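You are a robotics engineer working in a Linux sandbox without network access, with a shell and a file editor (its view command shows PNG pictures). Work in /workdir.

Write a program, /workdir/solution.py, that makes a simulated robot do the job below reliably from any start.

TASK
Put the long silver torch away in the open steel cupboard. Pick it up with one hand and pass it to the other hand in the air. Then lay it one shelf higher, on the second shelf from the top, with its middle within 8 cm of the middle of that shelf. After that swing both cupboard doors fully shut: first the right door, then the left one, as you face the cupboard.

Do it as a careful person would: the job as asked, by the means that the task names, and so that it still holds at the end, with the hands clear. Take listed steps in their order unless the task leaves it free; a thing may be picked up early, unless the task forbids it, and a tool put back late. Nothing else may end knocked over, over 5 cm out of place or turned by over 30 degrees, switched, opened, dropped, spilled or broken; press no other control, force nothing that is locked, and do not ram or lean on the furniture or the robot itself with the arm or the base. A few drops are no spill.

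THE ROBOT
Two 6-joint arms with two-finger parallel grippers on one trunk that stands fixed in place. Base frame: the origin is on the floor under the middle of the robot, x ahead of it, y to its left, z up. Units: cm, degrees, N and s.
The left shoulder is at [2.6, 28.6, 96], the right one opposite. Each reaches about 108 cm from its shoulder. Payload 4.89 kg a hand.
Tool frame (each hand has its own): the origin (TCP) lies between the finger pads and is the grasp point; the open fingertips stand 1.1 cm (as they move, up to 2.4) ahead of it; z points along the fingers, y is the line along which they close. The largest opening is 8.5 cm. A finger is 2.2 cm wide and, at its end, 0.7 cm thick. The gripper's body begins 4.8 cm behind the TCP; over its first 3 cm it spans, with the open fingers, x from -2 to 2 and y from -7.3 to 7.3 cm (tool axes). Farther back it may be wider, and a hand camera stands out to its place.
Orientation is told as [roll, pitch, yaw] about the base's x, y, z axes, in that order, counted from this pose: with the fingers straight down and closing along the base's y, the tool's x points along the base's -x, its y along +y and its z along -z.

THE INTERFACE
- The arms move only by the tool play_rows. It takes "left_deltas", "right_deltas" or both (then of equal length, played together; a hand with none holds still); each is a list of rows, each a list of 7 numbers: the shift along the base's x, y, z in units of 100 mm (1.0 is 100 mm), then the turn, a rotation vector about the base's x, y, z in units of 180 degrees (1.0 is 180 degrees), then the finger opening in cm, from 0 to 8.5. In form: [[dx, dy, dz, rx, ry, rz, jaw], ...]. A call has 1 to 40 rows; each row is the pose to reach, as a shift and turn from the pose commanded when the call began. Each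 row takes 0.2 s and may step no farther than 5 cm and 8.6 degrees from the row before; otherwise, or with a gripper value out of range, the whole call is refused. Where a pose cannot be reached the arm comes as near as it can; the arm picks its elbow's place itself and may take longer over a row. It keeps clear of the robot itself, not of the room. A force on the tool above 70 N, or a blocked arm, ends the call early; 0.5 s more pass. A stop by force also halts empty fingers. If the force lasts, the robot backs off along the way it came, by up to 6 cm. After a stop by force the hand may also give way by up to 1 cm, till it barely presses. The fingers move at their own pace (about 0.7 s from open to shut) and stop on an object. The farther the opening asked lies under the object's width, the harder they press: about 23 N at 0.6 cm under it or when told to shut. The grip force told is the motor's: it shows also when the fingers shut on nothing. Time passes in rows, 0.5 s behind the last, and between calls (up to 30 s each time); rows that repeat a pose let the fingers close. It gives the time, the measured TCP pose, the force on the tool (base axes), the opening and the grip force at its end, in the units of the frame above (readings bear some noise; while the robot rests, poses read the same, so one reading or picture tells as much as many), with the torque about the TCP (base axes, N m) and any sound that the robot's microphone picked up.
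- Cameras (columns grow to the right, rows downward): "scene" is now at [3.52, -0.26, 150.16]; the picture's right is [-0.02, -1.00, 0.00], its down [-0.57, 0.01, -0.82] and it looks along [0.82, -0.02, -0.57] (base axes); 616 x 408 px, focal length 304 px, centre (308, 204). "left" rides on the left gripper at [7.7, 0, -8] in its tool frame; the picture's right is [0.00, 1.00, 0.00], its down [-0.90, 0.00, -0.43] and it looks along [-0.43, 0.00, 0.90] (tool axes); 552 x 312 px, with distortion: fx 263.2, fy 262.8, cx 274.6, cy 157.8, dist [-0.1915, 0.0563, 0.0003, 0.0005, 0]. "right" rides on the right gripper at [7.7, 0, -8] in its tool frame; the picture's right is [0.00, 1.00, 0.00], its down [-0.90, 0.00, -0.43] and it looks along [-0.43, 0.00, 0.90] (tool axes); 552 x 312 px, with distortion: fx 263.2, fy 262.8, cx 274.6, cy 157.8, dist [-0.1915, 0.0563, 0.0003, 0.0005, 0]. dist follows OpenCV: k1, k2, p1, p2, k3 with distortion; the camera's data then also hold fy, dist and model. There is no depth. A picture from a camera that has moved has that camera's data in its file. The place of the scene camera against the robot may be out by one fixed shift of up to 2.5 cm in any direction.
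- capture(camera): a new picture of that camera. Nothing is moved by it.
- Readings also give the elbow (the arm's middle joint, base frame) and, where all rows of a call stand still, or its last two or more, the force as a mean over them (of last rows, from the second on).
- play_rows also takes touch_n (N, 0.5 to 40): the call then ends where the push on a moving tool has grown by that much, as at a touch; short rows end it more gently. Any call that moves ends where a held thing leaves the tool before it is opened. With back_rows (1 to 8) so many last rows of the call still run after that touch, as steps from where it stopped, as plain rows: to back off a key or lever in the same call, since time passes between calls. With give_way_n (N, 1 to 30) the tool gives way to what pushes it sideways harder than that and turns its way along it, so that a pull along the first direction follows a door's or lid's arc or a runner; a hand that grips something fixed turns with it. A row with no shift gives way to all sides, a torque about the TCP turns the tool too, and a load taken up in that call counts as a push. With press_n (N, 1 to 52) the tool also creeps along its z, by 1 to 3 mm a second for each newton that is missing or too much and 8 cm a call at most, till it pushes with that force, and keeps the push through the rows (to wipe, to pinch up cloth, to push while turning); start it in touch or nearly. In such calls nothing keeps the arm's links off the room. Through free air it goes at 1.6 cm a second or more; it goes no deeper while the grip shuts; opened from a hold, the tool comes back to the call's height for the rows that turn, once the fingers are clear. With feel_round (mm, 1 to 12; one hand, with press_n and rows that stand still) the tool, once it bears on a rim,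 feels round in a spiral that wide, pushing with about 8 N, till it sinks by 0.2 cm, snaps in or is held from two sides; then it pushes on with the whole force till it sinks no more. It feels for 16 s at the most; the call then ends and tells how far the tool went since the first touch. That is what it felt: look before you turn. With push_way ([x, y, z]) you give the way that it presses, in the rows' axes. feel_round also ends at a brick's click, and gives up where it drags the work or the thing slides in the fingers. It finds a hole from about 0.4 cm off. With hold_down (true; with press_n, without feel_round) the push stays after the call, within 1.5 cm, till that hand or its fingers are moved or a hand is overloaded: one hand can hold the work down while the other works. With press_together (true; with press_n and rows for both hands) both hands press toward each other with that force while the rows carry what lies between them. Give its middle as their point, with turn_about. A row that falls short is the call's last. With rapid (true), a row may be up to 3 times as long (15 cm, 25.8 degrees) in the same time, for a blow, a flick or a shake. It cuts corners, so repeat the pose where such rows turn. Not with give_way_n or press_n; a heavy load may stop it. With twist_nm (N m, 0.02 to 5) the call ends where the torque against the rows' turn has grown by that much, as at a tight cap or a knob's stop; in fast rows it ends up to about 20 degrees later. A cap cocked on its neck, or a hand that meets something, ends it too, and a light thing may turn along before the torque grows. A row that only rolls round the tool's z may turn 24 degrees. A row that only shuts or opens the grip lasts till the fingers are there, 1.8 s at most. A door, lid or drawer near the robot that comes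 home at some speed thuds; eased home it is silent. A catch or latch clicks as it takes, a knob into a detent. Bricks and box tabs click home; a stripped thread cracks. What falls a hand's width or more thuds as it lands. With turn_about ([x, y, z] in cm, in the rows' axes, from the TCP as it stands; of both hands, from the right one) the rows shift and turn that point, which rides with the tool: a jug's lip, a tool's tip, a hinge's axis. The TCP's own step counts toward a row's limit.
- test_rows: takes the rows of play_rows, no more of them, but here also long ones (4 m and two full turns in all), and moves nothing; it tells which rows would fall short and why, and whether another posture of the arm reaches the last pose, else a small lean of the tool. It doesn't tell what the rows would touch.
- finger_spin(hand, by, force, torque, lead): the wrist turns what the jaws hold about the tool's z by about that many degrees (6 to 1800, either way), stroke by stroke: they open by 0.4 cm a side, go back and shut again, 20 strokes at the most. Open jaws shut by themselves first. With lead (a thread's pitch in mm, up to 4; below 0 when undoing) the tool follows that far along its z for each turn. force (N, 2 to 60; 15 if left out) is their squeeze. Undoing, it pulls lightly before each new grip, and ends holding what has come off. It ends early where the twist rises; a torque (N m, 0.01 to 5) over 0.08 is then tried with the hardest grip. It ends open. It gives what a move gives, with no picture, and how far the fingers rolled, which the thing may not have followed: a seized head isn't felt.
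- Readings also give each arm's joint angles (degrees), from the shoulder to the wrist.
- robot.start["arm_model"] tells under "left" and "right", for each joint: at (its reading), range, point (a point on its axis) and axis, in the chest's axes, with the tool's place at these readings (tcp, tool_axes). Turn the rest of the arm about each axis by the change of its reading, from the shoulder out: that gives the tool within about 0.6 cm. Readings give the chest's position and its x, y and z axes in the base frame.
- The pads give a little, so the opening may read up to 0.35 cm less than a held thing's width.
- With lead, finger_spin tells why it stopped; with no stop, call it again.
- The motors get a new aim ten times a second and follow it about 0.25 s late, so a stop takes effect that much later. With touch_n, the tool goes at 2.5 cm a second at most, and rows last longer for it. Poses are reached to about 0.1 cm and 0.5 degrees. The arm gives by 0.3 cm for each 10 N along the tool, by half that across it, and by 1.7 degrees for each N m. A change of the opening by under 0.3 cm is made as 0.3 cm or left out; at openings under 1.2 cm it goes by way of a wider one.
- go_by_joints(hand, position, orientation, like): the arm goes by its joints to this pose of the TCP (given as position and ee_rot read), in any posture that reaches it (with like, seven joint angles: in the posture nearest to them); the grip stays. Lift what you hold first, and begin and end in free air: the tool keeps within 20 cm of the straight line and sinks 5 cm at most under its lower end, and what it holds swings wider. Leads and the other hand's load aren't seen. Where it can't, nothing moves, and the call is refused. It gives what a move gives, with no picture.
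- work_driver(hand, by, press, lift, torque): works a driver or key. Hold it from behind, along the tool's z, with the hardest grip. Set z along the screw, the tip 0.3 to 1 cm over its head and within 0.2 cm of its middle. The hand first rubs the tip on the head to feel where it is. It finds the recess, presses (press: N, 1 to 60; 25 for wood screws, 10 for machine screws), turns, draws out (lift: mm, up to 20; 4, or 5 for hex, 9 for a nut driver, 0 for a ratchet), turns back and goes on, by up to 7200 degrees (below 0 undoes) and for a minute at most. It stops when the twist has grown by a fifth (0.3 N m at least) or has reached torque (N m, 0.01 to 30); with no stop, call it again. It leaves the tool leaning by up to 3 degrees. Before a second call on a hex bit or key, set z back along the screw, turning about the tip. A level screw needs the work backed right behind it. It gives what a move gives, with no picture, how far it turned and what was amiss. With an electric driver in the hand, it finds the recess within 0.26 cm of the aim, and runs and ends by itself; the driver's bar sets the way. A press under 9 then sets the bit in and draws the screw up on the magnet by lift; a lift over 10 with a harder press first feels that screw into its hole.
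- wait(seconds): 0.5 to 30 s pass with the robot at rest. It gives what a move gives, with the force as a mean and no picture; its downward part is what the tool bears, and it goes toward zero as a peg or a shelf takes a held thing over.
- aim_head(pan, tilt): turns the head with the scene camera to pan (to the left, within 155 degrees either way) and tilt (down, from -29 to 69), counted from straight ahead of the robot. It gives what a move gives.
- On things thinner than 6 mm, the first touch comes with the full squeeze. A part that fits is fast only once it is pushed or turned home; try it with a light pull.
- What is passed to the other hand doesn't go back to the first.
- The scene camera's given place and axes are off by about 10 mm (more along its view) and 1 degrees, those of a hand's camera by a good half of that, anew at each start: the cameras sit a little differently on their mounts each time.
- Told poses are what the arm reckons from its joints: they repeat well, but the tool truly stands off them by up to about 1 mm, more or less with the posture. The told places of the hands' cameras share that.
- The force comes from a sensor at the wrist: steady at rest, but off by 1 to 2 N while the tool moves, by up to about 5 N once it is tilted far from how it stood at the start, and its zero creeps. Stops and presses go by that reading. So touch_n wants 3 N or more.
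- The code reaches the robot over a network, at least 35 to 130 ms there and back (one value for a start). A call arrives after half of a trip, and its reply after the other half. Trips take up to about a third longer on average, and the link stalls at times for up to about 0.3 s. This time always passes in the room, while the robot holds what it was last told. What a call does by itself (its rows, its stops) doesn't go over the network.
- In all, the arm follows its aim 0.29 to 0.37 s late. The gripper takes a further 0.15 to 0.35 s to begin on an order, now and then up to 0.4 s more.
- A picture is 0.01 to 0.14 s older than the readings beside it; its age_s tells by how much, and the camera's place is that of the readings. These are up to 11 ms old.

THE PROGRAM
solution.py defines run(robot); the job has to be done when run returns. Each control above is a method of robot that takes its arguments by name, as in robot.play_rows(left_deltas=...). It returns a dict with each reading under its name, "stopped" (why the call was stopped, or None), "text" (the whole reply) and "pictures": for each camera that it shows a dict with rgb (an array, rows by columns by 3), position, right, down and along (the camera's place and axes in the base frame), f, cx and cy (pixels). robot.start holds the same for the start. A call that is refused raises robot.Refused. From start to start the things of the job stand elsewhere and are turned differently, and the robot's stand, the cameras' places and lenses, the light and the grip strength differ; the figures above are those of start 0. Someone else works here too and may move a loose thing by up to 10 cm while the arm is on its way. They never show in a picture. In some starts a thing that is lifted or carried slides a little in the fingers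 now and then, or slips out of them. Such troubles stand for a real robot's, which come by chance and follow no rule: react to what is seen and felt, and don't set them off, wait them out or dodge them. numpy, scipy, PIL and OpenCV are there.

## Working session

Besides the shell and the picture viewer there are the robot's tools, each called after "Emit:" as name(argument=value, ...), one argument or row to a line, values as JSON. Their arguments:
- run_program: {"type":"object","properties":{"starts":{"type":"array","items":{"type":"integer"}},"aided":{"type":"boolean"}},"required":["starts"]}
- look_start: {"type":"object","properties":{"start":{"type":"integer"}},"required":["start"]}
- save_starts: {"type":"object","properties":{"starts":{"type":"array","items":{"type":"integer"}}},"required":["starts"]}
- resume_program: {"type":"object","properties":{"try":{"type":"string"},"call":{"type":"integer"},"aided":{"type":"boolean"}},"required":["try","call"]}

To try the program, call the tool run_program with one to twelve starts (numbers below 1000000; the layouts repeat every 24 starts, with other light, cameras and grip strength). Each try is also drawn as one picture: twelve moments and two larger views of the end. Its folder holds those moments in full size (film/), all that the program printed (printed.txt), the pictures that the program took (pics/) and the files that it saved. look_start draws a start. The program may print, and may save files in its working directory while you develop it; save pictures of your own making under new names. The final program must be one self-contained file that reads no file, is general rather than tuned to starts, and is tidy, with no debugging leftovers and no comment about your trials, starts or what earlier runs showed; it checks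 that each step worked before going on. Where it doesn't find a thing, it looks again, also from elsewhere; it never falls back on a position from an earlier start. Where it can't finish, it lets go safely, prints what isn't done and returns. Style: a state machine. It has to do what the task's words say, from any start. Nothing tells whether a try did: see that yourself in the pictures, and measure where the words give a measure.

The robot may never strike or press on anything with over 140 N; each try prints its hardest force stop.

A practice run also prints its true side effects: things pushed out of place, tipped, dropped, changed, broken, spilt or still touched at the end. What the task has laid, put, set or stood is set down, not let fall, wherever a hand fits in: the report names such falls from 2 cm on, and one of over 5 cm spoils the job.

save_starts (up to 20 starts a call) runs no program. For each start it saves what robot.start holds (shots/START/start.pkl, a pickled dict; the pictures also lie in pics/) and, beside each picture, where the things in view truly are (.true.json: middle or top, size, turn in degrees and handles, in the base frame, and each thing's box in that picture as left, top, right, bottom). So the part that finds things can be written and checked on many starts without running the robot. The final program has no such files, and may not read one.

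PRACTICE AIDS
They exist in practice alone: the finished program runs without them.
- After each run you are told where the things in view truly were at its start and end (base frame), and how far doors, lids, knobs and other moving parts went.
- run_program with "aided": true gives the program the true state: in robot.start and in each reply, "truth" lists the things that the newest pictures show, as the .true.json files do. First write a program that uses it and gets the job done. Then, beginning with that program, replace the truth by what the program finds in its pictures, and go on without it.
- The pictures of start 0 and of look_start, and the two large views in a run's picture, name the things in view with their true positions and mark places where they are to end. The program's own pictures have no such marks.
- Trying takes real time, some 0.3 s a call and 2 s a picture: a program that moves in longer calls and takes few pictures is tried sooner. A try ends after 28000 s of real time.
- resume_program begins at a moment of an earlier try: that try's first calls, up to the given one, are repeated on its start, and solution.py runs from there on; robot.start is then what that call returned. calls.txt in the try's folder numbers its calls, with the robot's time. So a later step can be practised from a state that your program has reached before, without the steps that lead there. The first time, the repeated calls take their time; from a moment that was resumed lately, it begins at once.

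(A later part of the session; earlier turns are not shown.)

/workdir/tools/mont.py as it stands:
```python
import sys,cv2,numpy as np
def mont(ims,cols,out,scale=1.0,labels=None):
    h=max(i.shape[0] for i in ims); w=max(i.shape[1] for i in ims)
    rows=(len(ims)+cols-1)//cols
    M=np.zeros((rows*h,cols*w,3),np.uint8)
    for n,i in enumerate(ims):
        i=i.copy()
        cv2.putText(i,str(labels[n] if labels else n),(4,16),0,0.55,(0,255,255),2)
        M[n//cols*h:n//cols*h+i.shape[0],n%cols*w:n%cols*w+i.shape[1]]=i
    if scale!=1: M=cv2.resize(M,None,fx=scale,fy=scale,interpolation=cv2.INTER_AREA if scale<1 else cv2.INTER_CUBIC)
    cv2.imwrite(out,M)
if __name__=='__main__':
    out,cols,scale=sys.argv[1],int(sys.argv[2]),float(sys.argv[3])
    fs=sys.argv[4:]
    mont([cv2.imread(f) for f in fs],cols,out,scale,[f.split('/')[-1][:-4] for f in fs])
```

```bash
cd /workdir && cat src/90_task.py dev/debug.py dev/cheat.py
```

```text
# ---------------------------------------------------------------- the job

GOAL_TOLERANCE, WIDEST_DOOR, MOST_VISITS = 6.5, np.radians(105.0), 8
TORCH_SEEN = 0.3


class Halt(Exception):
    """The job cannot go on."""


class Blocked(Exception):
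    """A step did not go through and may be tried again."""


class Slipped(Exception):
    """The torch has left the fingers."""


class Job:
    """The state machine: each state does one step, checks it and gives the next state."""

    def __init__(self, robot):
        self.arms = Arms(robot)
        self.eyes = Eyes(self.arms)
        self.rng = np.random.default_rng(0)
        self.cupboard, self.things, self.surveys = None, [], []
        self.level, self.pose = TORCH_SHELF, None  # where the torch lies
        self.holder, self.hold = None, None  # or which hand has it, and how
        self.hand, self.reach, self.after_pick = None, None, None  # the pick that is under way
        self.passing, self.taker, self.relay_poses = None, None, None
        self.laid, self.open_doors = False, ["right", "left"]
        self.resting = set()

    # ------------------------------------------------------------ moving

    def load(self, hand):
        return torch_balls(*held(self.hold, np.zeros(3), np.eye(3))) if hand == self.holder else None

    def bare_space(self, hand, jaw=JAW_OPEN, **options):
        """The room for an arm if the other one is out of the way."""
        return Space(hand, self.cupboard.prisms(**options) + self.things, jaw)

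    def space(self, hand, **options):
        """The room for an arm as everything stands now."""
        other = OTHER[hand]
        balls = np.column_stack(body_balls(other, self.arms.joints(other), self.arms.width(other), self.load(other)))
        if self.pose is not None:
            balls = np.vstack([balls, torch_balls(*lying(self.pose, self.level))])
        return self.bare_space(hand, min(self.arms.width(hand), JAW_OPEN), **options)._replace(load=self.load(hand), balls=balls)

    def grips_torch(self, hand):
        return 2 * BODY_RADIUS - 0.7 < self.arms.width(hand) < 2 * HEAD_RADIUS + 0.5

    def check(self, stopped):
        """Makes sure that a move went through and that the torch is still held."""
        if stopped:
            self.arms.wait(1.0)
        if self.holder and not self.grips_torch(self.holder):
            raise Slipped
        if stopped:
            raise Blocked(stopped)

    def travel(self, hand, goals, jaw=None):
        """Goes through free air to the first of the goals that can be reached; gives its index."""
        self.resting.discard(hand)
        if jaw is not None and jaw < self.arms.jaw[hand]:
            self.arms.grip(hand, jaw)
        space = self.space(hand)
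        for room, index in product((3.0, 2.0, 1.3), range(len(goals))):
            path = find_path(space, self.arms.joints(hand), goals[index], self.rng, room)
            if path:
                self.check(self.arms.follow(hand, path))
                if jaw is not None and jaw > self.arms.jaw[hand]:
                    self.arms.grip(hand, jaw)
                return index
        raise Blocked(f"no way for the {hand} arm")

    def rest(self, hand):
        if hand not in self.resting:
            self.travel(hand, plan_resting(self.space(hand), self.cupboard, self.arms.joints(hand), self.rng))
            self.resting.add(hand)

    def watch(self, hand, eye, target):
        """Takes a view with a hand camera from near this place."""
        self.travel(hand, plan_watching(self.space(hand)._replace(jaw=JAW_OPEN), eye, target, self.arms.joints(hand), self.rng), JAW_OPEN)
        return self.eyes.take(hand)

    def swing(self, hand, side, target):
        """Pushes a door until it meets its stop; gives the angle at which that was felt, or None."""
        start = self.cupboard.doors[side]
        face = 1.0 if target < start else -1.0
        space = self.space(hand, without=side)._replace(jaw=0.0)
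        styles = plan_push(space, self.cupboard, side, face, target, self.arms.joints(hand), self.rng)[::12][:4]
        firsts = [push_poses(self.cupboard, side, face, style, [start]) for style in styles]
        style = styles[self.travel(hand, [inverse(hand, tcp[0] + DOOR_STAND_OFF * out[0], rot[0]) for tcp, rot, out, _ in firsts], 0.0)]

        def poses(angles):
            return push_poses(self.cupboard, side, face, style, angles)[:3]

        near = target + face * np.radians(4.0)
        tcp, rot, out = poses([start])
        self.check(self.arms.line(hand, tcp[0] + 1.5 * out[0], rot[0]))
        shares = np.linspace(0.0, 1.0, int(abs(near - start) / np.radians(1.6)) + 8)[1:]
        first = start + face * 1.5 / style[0]
        stopped = self.arms.play(hand, *poses(first + (near - first) * (0.3 * shares + 0.35 - 0.35 * np.cos(np.pi * shares)))[:2])
        if not stopped:
            stopped = self.arms.play(hand, *poses(np.linspace(near, target - face * np.radians(3.0), 20)[1:])[:2], touch_n=20.0)
        angles = np.linspace(start, target - face * np.radians(4.0), 400)
        tcps, _, outs = poses(angles)
        nearest = np.linalg.norm(tcps - self.arms.pose(hand)[0], axis=1).argmin()
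        self.cupboard.doors[side] = np.clip(angles[nearest], 0.0, WIDEST_DOOR)
        tcp, rot = self.arms.pose(hand)
        self.check(self.arms.line(hand, tcp + DOOR_STAND_OFF * outs[nearest], rot, 0.8))
        return angles[nearest] if stopped else None

    # ------------------------------------------------------------ looking and planning

    def see_hold(self, cameras):
        """Measures how the torch sits in the fingers; tells whether it has shifted by much."""
        tcp, rot = self.arms.pose(self.holder)
        views = [self.eyes.take(name) for name in cameras] + [self.eyes.glance(tcp)]
        hold, match = find_hold(views, tcp, rot, self.hold, self.rng)
        shifted = np.any(np.abs(hold - self.hold) > [0.8, 0.8, 0.1])
        self.hold = hold
        return shifted

    def goal(self):
        return np.array([self.cupboard.x, self.cupboard.y])

    def pick_reaches(self, hand):
        return shelf_reaches(self.bare_space(hand, worked=self.level), self.level, np.tile(self.pose, (20000, 1)), self.rng)

    def goal_reaches(self, hand, hold=None):
        def cost(poses):
            off = np.linalg.norm(poses[:, :2] - self.goal(), axis=1)
            return np.where(off < GOAL_TOLERANCE - 1.0, 0.12 * off ** 2, np.inf)

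        poses = np.column_stack([self.goal() + self.rng.normal(0.0, 2.5, (30000, 2)), self.rng.uniform(-np.pi, np.pi, 30000)])
        return shelf_reaches(self.bare_space(hand, worked=GOAL_SHELF), GOAL_SHELF, poses, self.rng, cost, hold)

    def relay_reaches(self, hand):
        """Places at the front of the torch's shelf from which this hand could pick it up."""
        def cost(poses):
            middle, axis = lying(poses, TORCH_SHELF)
            feet = np.stack([middle - TORCH_HALF * axis, middle + 3.9 * axis])
            inside = self.cupboard.from_base(feet)[..., 0].min(0) - SHELF_FRONT
            points = middle[:, None] + np.linspace(-7.0, 7.0, 8)[:, None] * axis[:, None]
            free = prism_gaps(points, HEAD_RADIUS, self.things or TRUNK).min(1)
            return np.where((inside > 1.0) & (free > 0.8), 2.0 - np.minimum(free, 2.0), np.inf)

        spots = self.cupboard.to_base(self.rng.uniform([SHELF_FRONT + 2, -35, 0], [SHELF_FRONT + 14, 35, 0], (150000, 3)))
        poses = np.column_stack([spots[:, :2], self.rng.uniform(-np.pi, np.pi, len(spots))])
        return shelf_reaches(self.bare_space(hand, worked=TORCH_SHELF), TORCH_SHELF, poses[np.isfinite(cost(poses))], self.rng, cost)

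    # ------------------------------------------------------------ the states

    def survey(self):
        """Finds the cupboard and what stands in it."""
        if self.surveys:
            pan = self.rng.uniform(-25.0, 25.0)
            self.surveys.append(self.eyes.glance(np.array([100.0, pan, 80.0])))
        else:
            self.surveys = [self.eyes.view(name, self.arms.robot.start["pictures"][name]) for name in ("scene",) + HANDS]
            for view in self.surveys[1:]:
                find_fingers([view], self.rng)
        self.cupboard = locate_cupboard(self.surveys, self.eyes.mounts)
        if self.cupboard is None:
            return self.survey
        self.things = find_things(self.surveys, self.cupboard, [], self.rng)
        for hand in HANDS:
            self.rest(hand)
        self.surveys.append(self.eyes.glance(self.cupboard.to_base([SHELF_FRONT, 0.0, 95.0])))
        self.things = find_things(self.surveys[-1:], self.cupboard, self.things, self.rng)
        return self.search

    def search(self):
        """Looks for the torch from in front of its shelf."""
        self.pose = None
        hand = self.hand or ("left" if self.cupboard.y > 0 else "right")
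        self.rest(OTHER[hand])
        for level in (self.level, TORCH_SHELF + GOAL_SHELF - self.level):
            for across in (0.0, 18.0, -18.0):
                eye = self.cupboard.to_base([SHELF_FRONT - 14.0, across, level + 28.0])
                view = self.watch(hand, eye, self.cupboard.to_base([-6.0, across / 2, level]))
                if len(self.surveys) < 5:
                    self.surveys.append(view)
                    find_fingers([v for v in self.surveys if v.name == hand], self.rng)
                    fit_cupboard(self.cupboard, self.surveys, self.eyes.mounts, (5, 4, 3, 3, 2.5, 2.5))
                self.things = find_things([view], self.cupboard, self.things, self.rng)
                pose, match = find_torch([view], self.cupboard, level, self.things, self.rng)
                if match[0] > TORCH_SEEN:
                    self.pose, self.level = pose, level
                    return self.choose
        raise Halt("the torch is on neither shelf")

    def choose(self):
        """Decides which hand picks the torch up, and what for."""
        picks = {hand: self.pick_reaches(hand) for hand in HANDS}
        lays = {hand: self.goal_reaches(hand) for hand in HANDS}
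        pairs = [(picks[h][0].worth + lays[OTHER[h]][0].worth, h) for h in HANDS if picks[h] and lays[OTHER[h]]]
        movers = [hand for hand in HANDS if picks[hand]]
        if self.taker in movers:
            self.hand, self.after_pick = self.taker, self.lay
        elif pairs:
            self.hand, self.after_pick = max(pairs)[1], self.offer
        elif movers:
            self.hand, self.after_pick = movers[0], self.relay
            side = OTHER[self.hand]
            if self.cupboard.doors[side] < WIDEST_DOOR - np.radians(2.0):
                return self.widen
            self.relay_poses = [reach.pose for reach in self.relay_reaches(side)]
            if not self.relay_poses:
                raise Halt(f"the {side} hand cannot reach the shelf")
        else:
            raise Halt("neither hand can reach the torch")
        self.reach = picks[self.hand][0]
        return self.approach

    def widen(self):
        """Opens the door that is in the other arm's way as far as it goes."""
        self.rest(OTHER[self.hand])
        self.swing(self.hand, OTHER[self.hand], WIDEST_DOOR)
        return self.choose

    def approach(self):
        """Goes over the torch and sees whether it still lies as it did."""
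        hand = self.hand
        self.rest(OTHER[hand])
        self.travel(hand, [inverse(hand, *self.reach.away)], hold_width(self.reach.hold) + SHELF_OPENING)
        view = self.eyes.take(hand)
        pose, match = refind_torch(view, self.cupboard, self.level, self.things, self.pose, self.rng)
        if match < TORCH_SEEN:
            return self.search
        old, self.pose = self.pose, pose
        if np.linalg.norm(pose[:2] - old[:2]) > 1.5 or abs(wrap(pose[2] - old[2])) > 0.1:
            return self.choose
        spin = turn(2, pose[2] - old[2])
        at, away = ((np.r_[pose[:2], 0] + spin @ (tcp - np.r_[old[:2], 0]), spin @ rot) for tcp, rot in (self.reach.at, self.reach.away))
        self.reach = self.reach._replace(pose=pose, at=at, away=away)
        space = self.bare_space(hand, self.arms.jaw[hand], worked=self.level)
        return self.pick if space.gap(inverse(hand, *straight(*at, *away, np.linspace(0, 1, 7)))).min() > 0.5 else self.choose

    def pick(self):
        """Grips the torch and lifts it."""
        hand, reach = self.hand, self.reach
        stopped = self.arms.line(hand, *reach.away) or self.arms.line(hand, *reach.at, 0.5, touch_n=8.0)
        if np.linalg.norm(self.arms.pose(hand)[0] - reach.at[0]) < 0.6:
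            self.arms.grip(hand, 0.0)
        if abs(self.arms.width(hand) - hold_width(reach.hold)) > 0.5:
            self.arms.grip(hand, hold_width(reach.hold) + SHELF_OPENING)
            self.arms.line(hand, *reach.away, 1.0)
            return self.search
        self.holder, self.hold, self.pose = hand, reach.hold, None
        self.check(self.arms.line(hand, *reach.away, 1.0))
        return self.after_pick

    def relay(self):
        """Sets the torch down at the front of its shelf, where the other hand can reach it."""
        poses = np.tile(self.relay_poses, (100, 1))
        reaches = shelf_reaches(self.bare_space(self.holder, worked=TORCH_SHELF), TORCH_SHELF, poses, self.rng, hold=self.hold)
        return self.choose if self.set_down(reaches, TORCH_SHELF) else self.relay

    def offer(self):
        """Holds the torch out and brings the other hand before it."""
        giver, taker = self.holder, OTHER[self.holder]
        lays = self.goal_reaches(taker)
        sides = sorted([0.0, self.cupboard.y])
        region = [35.0, sides[0] - 20.0, 88.0], [self.cupboard.x + HINGE_X, sides[1] + 20.0, 130.0]
        self.passing = lays and plan_passing(
            self.bare_space(giver, hold_width(self.hold) + AIR_OPENING)._replace(load=self.load(giver)),
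            self.bare_space(taker, 2 * HEAD_RADIUS + AIR_OPENING), self.hold, lays,
            {hand: self.arms.joints(hand) for hand in HANDS}, region, self.rng)
        if not self.passing:
            raise Blocked("no place to pass the torch")
        if span(self.passing.giver_joints, self.arms.joints(giver)) > 1.0:
            self.rest(taker)
            self.travel(giver, [self.passing.giver_joints])
        tcp, rot = self.taking_pose()
        self.travel(taker, [inverse(taker, tcp - STAND_OFF * rot[:, 2], rot)], hold_width(self.passing.hold) + AIR_OPENING)
        return self.offer if self.see_hold(HANDS) else self.take_over

    def taking_pose(self):
        return hold_pose(self.passing.hold, *held(self.hold, *self.arms.pose(self.holder)), self.passing.side)

    def take_over(self):
        """Grips the torch with the other hand; only then does the first let go."""
        giver, taker, hold = self.holder, OTHER[self.holder], self.passing.hold
        tcp, rot = self.taking_pose()
        back = tcp - STAND_OFF * rot[:, 2]
        stopped = self.arms.line(taker, back, rot) or self.arms.line(taker, tcp, rot, 0.5, touch_n=8.0)
        if not stopped:
            self.arms.grip(taker, 0.0)
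        if stopped or abs(self.arms.width(taker) - hold_width(hold)) > 0.5:
            self.arms.grip(taker, hold_width(hold) + AIR_OPENING)
            self.check(self.arms.line(taker, back, rot))
            self.see_hold(HANDS)
            return self.offer
        self.arms.grip(giver, hold_width(self.hold) + AIR_OPENING)
        self.holder, self.taker, self.hand, self.hold = taker, taker, taker, hold
        tcp, rot = self.arms.pose(giver)
        self.check(self.arms.line(giver, tcp - STAND_OFF * rot[:, 2], rot, 1.0))
        self.see_hold(HANDS)
        return self.lay

    def lay(self):
        """Lays the torch in the middle of the shelf above and measures where it lies."""
        self.rest(OTHER[self.holder])
        if not self.set_down(self.goal_reaches(self.holder, self.hold), GOAL_SHELF):
            return self.lay
        if self.pose is None:
            return self.search
        self.laid = np.linalg.norm(self.pose[:2] - self.goal()) < GOAL_TOLERANCE
        return self.shut_door if self.laid else self.choose

    def set_down(self, reaches, level):
        """Lowers the torch until the shelf bears it, lets go and looks at it; False if it had shifted in the fingers."""
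        hand = self.holder
        reach = reaches[::8][self.travel(hand, [inverse(hand, *reach.away) for reach in reaches[::8][:4]])]
        self.level = level
        if self.see_hold([hand]):
            return False
        tcp, rot = reach.at
        self.check(self.arms.line(hand, tcp + 1.5 * UP, rot, 1.0))
        self.arms.line(hand, tcp - 1.0 * UP, rot, 0.2, touch_n=6.0)
        self.check(None)
        self.arms.grip(hand, hold_width(self.hold) + SHELF_OPENING)
        self.holder, self.pose = None, reach.pose
        self.arms.line(hand, *reach.away, 1.0)
        pose, match = refind_torch(self.eyes.take(hand), self.cupboard, level, self.things, reach.pose, self.rng)
        self.pose = pose if match > TORCH_SEEN else None
        return True

    def shut_door(self):
        """Pushes the next door shut with the hand on its side."""
        side = self.open_doors[0]
        self.rest(OTHER[side])
        felt = self.swing(side, side, 0.0)
        if felt is not None and felt < np.radians(2.5):
            self.open_doors.pop(0)
        return self.shut_door if self.open_doors else self.withdraw

    def withdraw(self):
        """Takes the hands clear."""
        for hand in HANDS:
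            self.rest(hand)

    def recover(self):
        """Takes the empty hand off the torch that it has lost."""
        hand, self.holder = self.holder, None
        self.hand = hand
        return self.search


def run(robot):
    job = Job(robot)
    state, visits = job.survey, Counter()
    try:
        while state:
            visits[state.__name__] += 1
            if visits[state.__name__] > MOST_VISITS:
                raise Halt(f"the step '{state.__name__}' keeps failing")
            try:
                state = state()
            except Slipped:
                state = job.recover
            except Blocked as why:
                print("Trying again:", why)
    except (Halt, robot.Refused) as why:
        print("Not done:", why)


# ---- dev-only logging
import time as _time, pickle as _pickle, functools as _ft
np.set_printoptions(precision=2, suppress=True, linewidth=200)
_T = {'truth': {}, 'job': None, 'n': 0}
_note = Arms.note
def _note2(self, reply):
    for t in reply.get('truth') or []:
        _T['truth'][t['name']] = t
    if reply.get('stopped'):
        print('      stopped:', reply['stopped'][:110], '| t', reply.get('clock'), [reply[h + '_contact_force'] for h in HANDS])
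    for line in reply.get('text', '').split('\n'):
        if any(w in line for w in ('sound', 'heard', 'thud', 'click')):
            print('      SOUND', line[:200])
    return _note(self, reply)
Arms.note = _note2
def _true():
    t = _T['truth'].pop('torch', None)
    return t and (t['centre'], t['yaw'], t['tilt'], t['foot_top_z'])
def _wrap_state(name):
    f = getattr(Job, name)
    @_ft.wraps(f)
    def g(self, *a, **k):
        _T['job'] = self
        t0 = _time.time()
        print(f'[{self.arms.readings["clock"]:.0f}] {name} hand={self.hand} holder={self.holder}')
        out = f(self, *a, **k)
        if name == 'survey' and self.cupboard: print('   cupboard', round(self.cupboard.x, 2), round(self.cupboard.y, 2), np.degrees([self.cupboard.yaw, *self.cupboard.doors.values()]), len(self.things))
        if name == 'search': print('   cupboard', round(self.cupboard.x, 2), round(self.cupboard.y, 2), np.degrees([self.cupboard.yaw, *self.cupboard.doors.values()]), [np.round(self.cupboard.from_base([t[0], t[1], 0])[:2]).astype(int).tolist() for t in self.things])
        if name == 'choose' and self.reach: print('   reach', self.hand, round(self.reach.worth, 1), self.reach.hold, self.after_pick.__name__)
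        if name == 'offer' and self.passing: print('   passing', self.passing.hold, self.arms.pose(self.holder)[0])
        return out
    setattr(Job, name, g)
for _n in 'survey search choose widen approach pick relay offer take_over lay shut_door withdraw recover'.split():
    _wrap_state(_n)
def _dump(kind, data):
    _T['n'] += 1
    def slim(v):
        if isinstance(v, View):
            d = dict(v.__dict__); d['_slopes'] = {}; d['rgb'] = v.rgb.astype(np.uint8); d.pop('light'); d['mount'] = v.mount.copy(); return ('View', d)
        if isinstance(v, Cupboard): return ('Cupboard', dict(v.__dict__, doors=dict(v.doors)))
        if isinstance(v, (list, tuple)): return [slim(x) for x in v]
        return None if isinstance(v, np.random.Generator) else v
    _pickle.dump(slim(data), open(f'{_T["n"]:02d}_{kind}.pkl', 'wb'))
def _log(name, show):
    f = globals()[name]
    def g(*a, **k):
        out = f(*a, **k); true = _true()
        print('  ', name, show(a, out), '| true', true)
        _dump(name, (a, out, true))
        return out
    globals()[name] = g
_log('find_torch', lambda a, o: (o[0][:2], np.degrees(wrap(o[0][2])).round(1), np.round(o[1], 2)))
_log('refind_torch', lambda a, o: (o[0][:2], np.degrees(wrap(o[0][2])).round(1), round(float(o[1]), 2)))
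def _sh(a, o):
    m, ax = held(o[0], a[1], a[2])
    return f'{a[3]} -> {o[0]} m {o[1]:.2f} mid {m} yaw {np.degrees(np.arctan2(ax[1], ax[0])):.0f} el {np.degrees(np.arcsin(ax[2])):.0f}'
_log('find_hold', _sh)
_swing = Job.swing
def _swing2(self, *a):
    out = _swing(self, *a); print('   swing', a[:2], out and np.degrees(out)); return out
Job.swing = _swing2
_play = Arms.play
def _play2(self, hand, tcps, rots, jaw=None, **o):
    try:
        out = _play(self, hand, tcps, rots, jaw, **o)
    except Exception:
        print('      REFUSED at', self.pose(hand)[0], np.degrees(self.joints(hand)), 'first', tcps[0], np.degrees(inverse(hand, tcps[0], rots[0]))); raise
    t, r = self.pose(hand)
    e, a = np.linalg.norm(t - tcps[-1]), np.degrees(Rotation.from_matrix(r @ rots[-1].T).magnitude())
    dq = np.degrees(np.abs(self.joints(hand) - inverse(hand, t, r)).max())
    if not out and (e > 0.4 or a > 1.2 or not dq < 3): print(f'      OFF {hand} {e:.2f} cm {a:.1f} deg dq {dq:.1f} q', np.degrees(self.joints(hand)), 'want', np.degrees(inverse(hand, tcps[-1], rots[-1])), self.readings['text'].split('\n')[-1][:150])
    return out
Arms.play = _play2

# ---- dev-only: the truth in place of the fits
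def _cheat(name):
    f = globals()[name]
    def g(*a, **k):
        t = _T['truth'].get('torch')
        out = f(*a, **k)
        if name == 'find_hold':
            exp = np.array(a[3], float)
            if t:
                err = np.linalg.norm(held(exp, a[1], a[2])[0] - t['centre'])
                if err > 0.8: print('      SHIFT', round(err, 2), 'tool frame', (np.array(t['centre']) - a[1]) @ a[2], 'expected', held(exp, np.zeros(3), np.eye(3))[0]); return out
            return exp, 1.0
        level = a[2]
        if not t or abs(t['centre'][2] - level) > 5: return out[0], ([0.0] if name == 'find_torch' else 0.0)
        pose = np.array([*t['centre'][:2], np.radians(t['yaw'])])
        return pose, ([1.0] if name == 'find_torch' else 1.0)
    globals()[name] = g
for _n in ('find_torch', 'refind_torch', 'find_hold'): _cheat(_n)
```

```bash
cd /workdir && ls runs/010_start20 runs/010_start20/film | head -80; cat runs/010_start20/printed.txt; cat runs/010_start7/printed.txt; cat tools/d.py tools/show_fit.py tools/fake.py
```

```text
runs/010_start20:
01_find_torch.pkl
02_refind_torch.pkl
03_find_hold.pkl
04_refind_torch.pkl
05_refind_torch.pkl
06_find_hold.pkl
07_find_hold.pkl
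08_find_hold.pkl
09_find_hold.pkl
calls.txt
film
film.png
pics
printed.txt
solution.py

runs/010_start20/film:
00_0s.png
01_12s.png
02_41s.png
03_61s.png
04_83s.png
05_95s.png
06_113s.png
07_140s.png
08_149s.png
09_165s.png
10_185s.png
11_194s.png
[0] survey hand=None holder=None
   cupboard 108.84 29.67 [ -0.27  99.29 100.29] 6
[12] search hand=None holder=None
   find_torch (array([112.17,  34.75]), np.float64(139.9), array([0.65])) | true ([112.2, 34.6, 78.1], 139.0, 0, [75.8, 80.3])
   cupboard 108.56 30.21 [ -0.    98.9  100.24] [[-1, 27], [-10, -8], [-10, -21], [-15, 21], [-14, 35], [-4, 38]]
[21] choose hand=None holder=None
[21] widen hand=left holder=None
      stopped: stopped in row 18 (left hand): the force on the tool changed by as much as was asked; the commanded pose now l | t 47.0 [[-0.1, 4.0, -1.6], [-0.1, 0.2, 0.5]]
   swing ('left', 'right') 105.50833784223683
[49] choose hand=left holder=None
   reach left 15.5 [6.15 1.11 3.78] relay
[49] approach hand=left holder=None
   refind_torch (array([111.92,  34.88]), np.float64(140.2), 0.48) | true ([112.2, 34.6, 78.1], 139.0, 0, [75.8, 80.3])
[63] pick hand=left holder=None
[74] relay hand=left holder=left
   find_hold [6.15 1.11 3.78] -> [6.59 0.91 3.98] m 0.50 mid [90.99 26.85 85.98] yaw -156 el 15 | true ([90.9, 26.9, 86.8], -156.0, 17, [83.4, 90.2])
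      stopped: stopped in row 10 (left hand): the force on the tool changed by as much as was asked; the commanded pose now l | t 94.8 [[-1.7, 0.8, -0.3], [0.1, -0.1, 0.2]]
   refind_torch (array([93.19, 28.19]), np.float64(25.9), 0.36) | true ([92.8, 28.5, 78.0], -156.0, 36, [74.9, 81.2])
[100] choose hand=left holder=None
   reach right 15.4 [ 6.08  2.   -0.96] offer
[100] approach hand=right holder=None
   refind_torch (array([97.45, 30.34]), np.float64(-157.8), 0.34) | true ([92.8, 28.5, 78.0], -156.0, 36, [74.9, 81.2])
[124] pick hand=right holder=None
[136] offer hand=right holder=right
   find_hold [ 6.08  2.   -0.96] -> [ 5.65  2.97 -0.99] m 0.89 mid [69.49 43.32 99.35] yaw -124 el -43 | true ([69.1, 43.1, 99.4], -123.0, 57, [91.4, 107.4])
   passing [-4.22  1.91  2.41] [65.08 37.9  94.87]
[149] take_over hand=right holder=right
   find_hold [-4.22  1.91  2.41] -> [-3.33  2.78  2.26] m 0.69 mid [69.2  43.9  98.99] yaw -128 el -53 | true ([68.8, 43.8, 98.8], -126.0, 61, [90.3, 107.3])
      SHIFT 1.17 tool frame [-2.38 -0.29  5.58] expected [-3.14  0.    4.74]
[165] lay hand=left holder=left
   find_hold [-3.33  2.78  2.26] -> [-7.38 -0.04  1.26] m 0.50 mid [100.98  32.73 117.94] yaw -33 el -54 | true ([101.0, 32.5, 118.5], -28.0, 63, [110.1, 126.9])
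      SHIFT 4.17 tool frame [ 1.79 -0.27  6.75] expected [-2.12  0.    5.34]
[185] lay hand=left holder=left
   find_hold [-7.38 -0.04  1.26] -> [-9.74  4.11  2.04] m 0.23 mid [105.29  27.87 112.71] yaw 13 el -40 | true ([99.9, 26.9, 117.3], 11.0, 129, [109.8, 124.7])
      SHIFT 3.49 tool frame [-1.16 -0.25  6.44] expected [2.28 0.   6.98]
[194] lay hand=left holder=left
Trying again: no way for the left arm
[194] lay hand=left holder=left
Trying again: no way for the left arm
[194] lay hand=left holder=left
Trying again: no way for the left arm
[194] lay hand=left holder=left
Trying again: no way for the left arm
[194] lay hand=left holder=left
Trying again: no way for the left arm
[194] lay hand=left holder=left
Trying again: no way for the left arm
Not done: the step 'lay' keeps failing
[0] survey hand=None holder=None
   cupboard 93.56 0.06 [ -0.01 100.19  99.76] 5
[14] search hand=None holder=None
   find_torch (array([78.6 , 11.91]), np.float64(-178.7), array([0.59])) | true ([78.8, 11.9, 78.1], 180.0, 0, [75.8, 80.3])
   cupboard 93.51 0.11 [  0.09 100.07  99.61] [[-1, 26], [-10, -25], [-10, -38], [-14, 35], [-14, 22]]
[24] choose hand=None holder=None
   reach right 18.1 [-0.96  1.27  3.7 ] offer
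[24] approach hand=right holder=None
   refind_torch (array([78.38, 12.09]), np.float64(-179.6), 0.51) | true ([78.8, 11.9, 78.1], 180.0, 0, [75.8, 80.3])
[51] pick hand=right holder=None
[62] offer hand=right holder=right
   find_hold [-0.96  1.27  3.7 ] -> [-0.55  1.17  3.7 ] m 0.60 mid [ 62.5   19.32 119.15] yaw -121 el 39 | true ([62.2, 18.8, 119.2], -120.0, 134, [111.5, 126.8])
   passing [5.66 1.63 3.99] [ 62.12  18.75 118.42]
[80] take_over hand=right holder=right
   find_hold [5.66 1.63 3.99] -> [4.85 2.26 3.97] m 1.06 mid [ 62.17  18.67 119.32] yaw -121 el 38 | true ([62.2, 18.9, 119.1], -120.0, 135, [111.5, 126.8])
[96] lay hand=left holder=left
   find_hold [5.66 1.63 3.99] -> [5.03 2.78 4.12] m 0.51 mid [ 87.27   0.13 119.29] yaw -178 el 11 | true ([86.9, 0.1, 119.5], -180.0, 152, [114.3, 124.7])
      SHIFT 1.24 tool frame [2.7  0.03 6.54] expected [3.75 0.   5.87]
[111] lay hand=left holder=left
   find_hold [5.03 2.78 4.12] -> [4.96 2.95 4.13] m 0.51 mid [ 86.67  -2.76 120.15] yaw -166 el 4 | true ([86.3, -2.9, 120.5], -167.0, 155, [116.3, 124.7])
      stopped: stopped in row 13 (left hand): the force on the tool changed by as much as was asked; the commanded pose now l | t 122.5 [[3.3, 4.1, -0.7], [-2.8, 2.3, 2.6]]
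   refind_torch (array([93.43, -1.41]), np.float64(-164.5), 0.46) | true ([93.3, -1.5, 112.1], -164.0, 174, [109.0, 115.2])
[128] shut_door hand=left holder=None
      SOUND heard: click
      stopped: stopped in row 16 (right hand): the force on the tool changed by as much as was asked; the commanded pose now  | t 189.5 [[-2.6, -0.4, 0.4], [-4.7, -4.7, 2.0]]
   swing ('right', 'right') 0.15464309163772533
[192] shut_door hand=left holder=None
      SOUND heard: click
      stopped: stopped in row 16 (left hand): the force on the tool changed by as much as was asked; the commanded pose now l | t 241.8 [[-2.7, 6.3, -3.6], [-2.5, -2.0, 1.9]]
   swing ('left', 'left') -0.08759369470519442
[244] withdraw hand=left holder=None
import sys,json,pickle,time
sys.path.insert(0,'/workdir/tools')
from lib import *
from mont import mont
np.set_printoptions(precision=2,suppress=True,linewidth=170)
class Fake:
    def __init__(s,st): s.start=st
def shot(s):
    st=pickle.load(open(f'/workdir/shots/{s}/start.pkl','rb'))
    arms=Arms(Fake(st)); eyes=Eyes(arms)
    views=[eyes.view(n,st['pictures'][n]) for n in ('scene','left','right')]
    tr={t['name']:t for t in json.load(open(f'/workdir/shots/{s}/pics/000_scene.true.json'))['things']}
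    top=tr['second supply cupboard shelf']['top']
    return arms,eyes,views,Cupboard(top[0],top[1],0,{h:np.radians(100) for h in HANDS}),tr['torch']
def big(v,s=2,gain=None):
    im=v.rgb[:,:,::-1]; gain=gain or 110/np.median(im)
    return cv2.resize(np.clip(im*gain,0,255).astype(np.uint8),None,fx=s,fy=s,interpolation=cv2.INTER_CUBIC)
def dots(im,px,s=2,c=(0,255,0),r=1):
    for p in np.reshape(px,(-1,2)):
        if np.isfinite(p).all() and p[0]>-50 and np.abs(p).max()<5000: cv2.circle(im,tuple(int(round(x)) for x in ((p+.5)*s-.5)*8),int(r*8),c,-1,cv2.LINE_AA,3)
    return im
def draw_things(im,v,things,s):
    for x,y,hx,hy,lo,hi,yaw,r in things:
        a=np.linspace(0,6.283,28)
        if r: P=np.array([(x+r*np.cos(t),y+r*np.sin(t),z) for t in a for z in(lo,hi)])
        else:
            c=np.array([(-1,-1),(1,-1),(1,1),(-1,1),(-1,-1)])*[hx,hy]; e=np.vstack([np.linspace(c[i],c[i+1],10) for i in range(4)])@turn(2,yaw)[:2,:2].T+[x,y]
            P=np.array([(*p,z) for p in e for z in(lo,hi)])
        dots(im,v.project(P),s,(0,255,255),0.8)
    return im
def unslim(v):
    if isinstance(v,tuple) and len(v)==2 and isinstance(v[0],str):
        if v[0]=='View':
            o=View.__new__(View); o.__dict__.update(v[1]); o.rgb=o.rgb.astype(np.float32); o.light=np.log(o.rgb.mean(2)+12.0); return o
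        o=Cupboard.__new__(Cupboard); o.__dict__.update(v[1]); return o
    if isinstance(v,list): return [unslim(x) for x in v]
    return v
def dump(p): return unslim(pickle.load(open(p,'rb')))
from d import *
ims=[]
for p in sys.argv[1:]:
    a,out,true=dump(p)
    views=a[0] if isinstance(a[0],list) else [a[0]]
    for v in views:
        im=big(v,1.4 if v.name!='scene' else 1.07)
        if 'hold' in p:
            dots(im,v.project(torch_outline(*held(out[0],a[1],a[2]),v.eye)[0]),im.shape[1]/v.size[0],(0,0,255),1.3)
        else:
            s=im.shape[1]/v.size[0]
            dots(im,v.project(torch_outline(*lying(out[0],a[2]),v.eye)[0]),s,(0,0,255),1.3)
            if true: dots(im,v.project(torch_outline(*lying([*true[0][:2],np.radians(true[1])],a[2]),v.eye)[0]),s,(0,255,0),1.3)
        cv2.putText(im,p.split('runs/')[-1],(5,15),0,0.5,(0,255,255),1)
        ims.append(im)
mont(ims,2,'/tmp/m.png')
"""kinematic stand-in: checks the planners on all layouts, with perfect perception"""
import sys,pickle,json,time
sys.path.insert(0,'/workdir/tools')
import lib
from lib import *
np.set_printoptions(precision=1,suppress=True,linewidth=200)
THINGS=pickle.load(open('/workdir/dev/things.pkl','rb'))
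class Robot:
    class Refused(Exception): pass
    def __init__(s,n,shift=None):
        s.start=pickle.load(open(f'/workdir/shots/{n}/start.pkl','rb')); s.r={k:v for k,v in s.start.items() if k!='pictures'}
        tr={t['name']:t for t in json.load(open(f'/workdir/shots/{n}/pics/000_scene.true.json'))['things']}
        top=tr['second supply cupboard shelf']['top']; s.cup=Cupboard(top[0],top[1],0,{h:np.radians(100) for h in HANDS})
        s.pose=np.array([*tr['torch']['centre'][:2],np.radians(tr['torch']['yaw'])]); s.things=THINGS[n]; s.job=None; s.t=0
    def reply(s,stopped=None): return dict(s.r,stopped=stopped,text='',clock=s.t)
    def wait(s,**k): return s.reply()
    def aim_head(s,**k): return s.reply()
    def play_rows(s,touch_n=None,**k):
        (key,rows),=k.items(); h=key.split('_')[0]; rows=np.array(rows)
        if not np.isfinite(rows).all(): raise s.Refused('nan')
        tcp=np.array(s.r[h+'_position']); rot=Rotation.from_euler('xyz',s.r[h+'_ee_rot'],degrees=True).as_matrix()@FINGERS_DOWN
        T=np.vstack([tcp,tcp+rows[:,:3]*10]); R=np.concatenate([rot[None],Rotation.from_rotvec(rows[:,3:6]*np.pi).as_matrix()@rot])
        if np.linalg.norm(np.diff(T,axis=0),axis=1).max()>5 or Rotation.from_matrix(R[1:]@R[:-1].swapaxes(1,2)).magnitude().max()>np.radians(8.6): raise s.Refused('step')
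        stopped=None; last=len(T)-1
        if touch_n and touch_n>=15: last-=8; stopped='touch'
        elif touch_n and s.job.holder==h: last-=5; stopped='touch'
        q=inverse(h,T[:last+1],R[:last+1])
        if not np.isfinite(q[1:]).all(): print('      OUT OF FAMILY',h,np.degrees(q[0]))
        qq=q[np.isfinite(q[:,0])][-1]
        s.t+=0.2*len(rows)+0.6
        s.r[h+'_position']=T[last]; s.r[h+'_ee_rot']=Rotation.from_matrix(R[last]@FINGERS_DOWN).as_euler('xyz',degrees=True); s.r[h+'_joint angles']=np.insert(np.degrees(qq),2,0)
        jaw=rows[-1,6]; j=s.job
        if jaw==0 and not j.laid:
            if j.holder==h: jaw=hold_width(j.hold)
            elif j.holder: jaw=hold_width(j.passing.hold)
            elif j.reach and j.hand==h and np.linalg.norm(T[last]-j.reach.at[0])<1: jaw=hold_width(j.reach.hold)
        s.r[h+'_gripper_width']=jaw
        return s.reply(stopped)
def trial(n,seed=0,verbose=False,prep=None):
    r=Robot(n)
    if prep: prep(r)
    lib.Eyes.take=lambda s,name:type('V',(),{'name':name})(); lib.Eyes.view=lambda s,name,p:type('V',(),{'name':name})()
    lib.find_fingers=lambda *a:1.0; lib.fit_cupboard=lambda *a:1.0; lib.locate_cupboard=lambda *a:r.cup; lib.find_things=lambda *a:list(r.things)
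    lib.find_torch=lambda v,c,level,*a:(r.pose,[1.0]); 
    def refind(v,c,l,t,pose,rng): r.pose=pose; return pose,1.0
    lib.refind_torch=refind; lib.find_hold=lambda v,t,ro,e,rng:(np.array(e),1.0)
    log=[]
    class J(Job):
        def __init__(s,robot):
            super().__init__(robot); r.job=s; s.rng=np.random.default_rng(seed)
    for name in 'survey search choose widen approach pick relay offer take_over lay shut_door withdraw recover'.split():
        def mk(name):
            def f(s):
                log.append(name+(':'+s.hand[0] if name in('pick','lay') else '')); t0=time.time()
                try: return getattr(Job0,name)(s)
                except Blocked:
                    print('   blocked in',name,[np.degrees(s.arms.joints(h)) for h in HANDS]); raise
                finally:
                    if verbose: print('  ',name,round(time.time()-t0,1))
            f.__name__=name; return f
        setattr(J,name,mk(name))
    lib.Job=J; t0=time.time()
    lib.run(r); lib.Job=Job0
    print(n,seed,'OK' if log[-1]=='withdraw' else 'FAIL',f'cpu {time.time()-t0:.0f} sim {r.t:.0f}',' '.join(log[2:]),flush=True)
    return r
Job0=lib.Job
if __name__=='__main__':
    for n in sys.argv[2:]: trial(int(n),int(sys.argv[1]),len(sys.argv)==3)
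```

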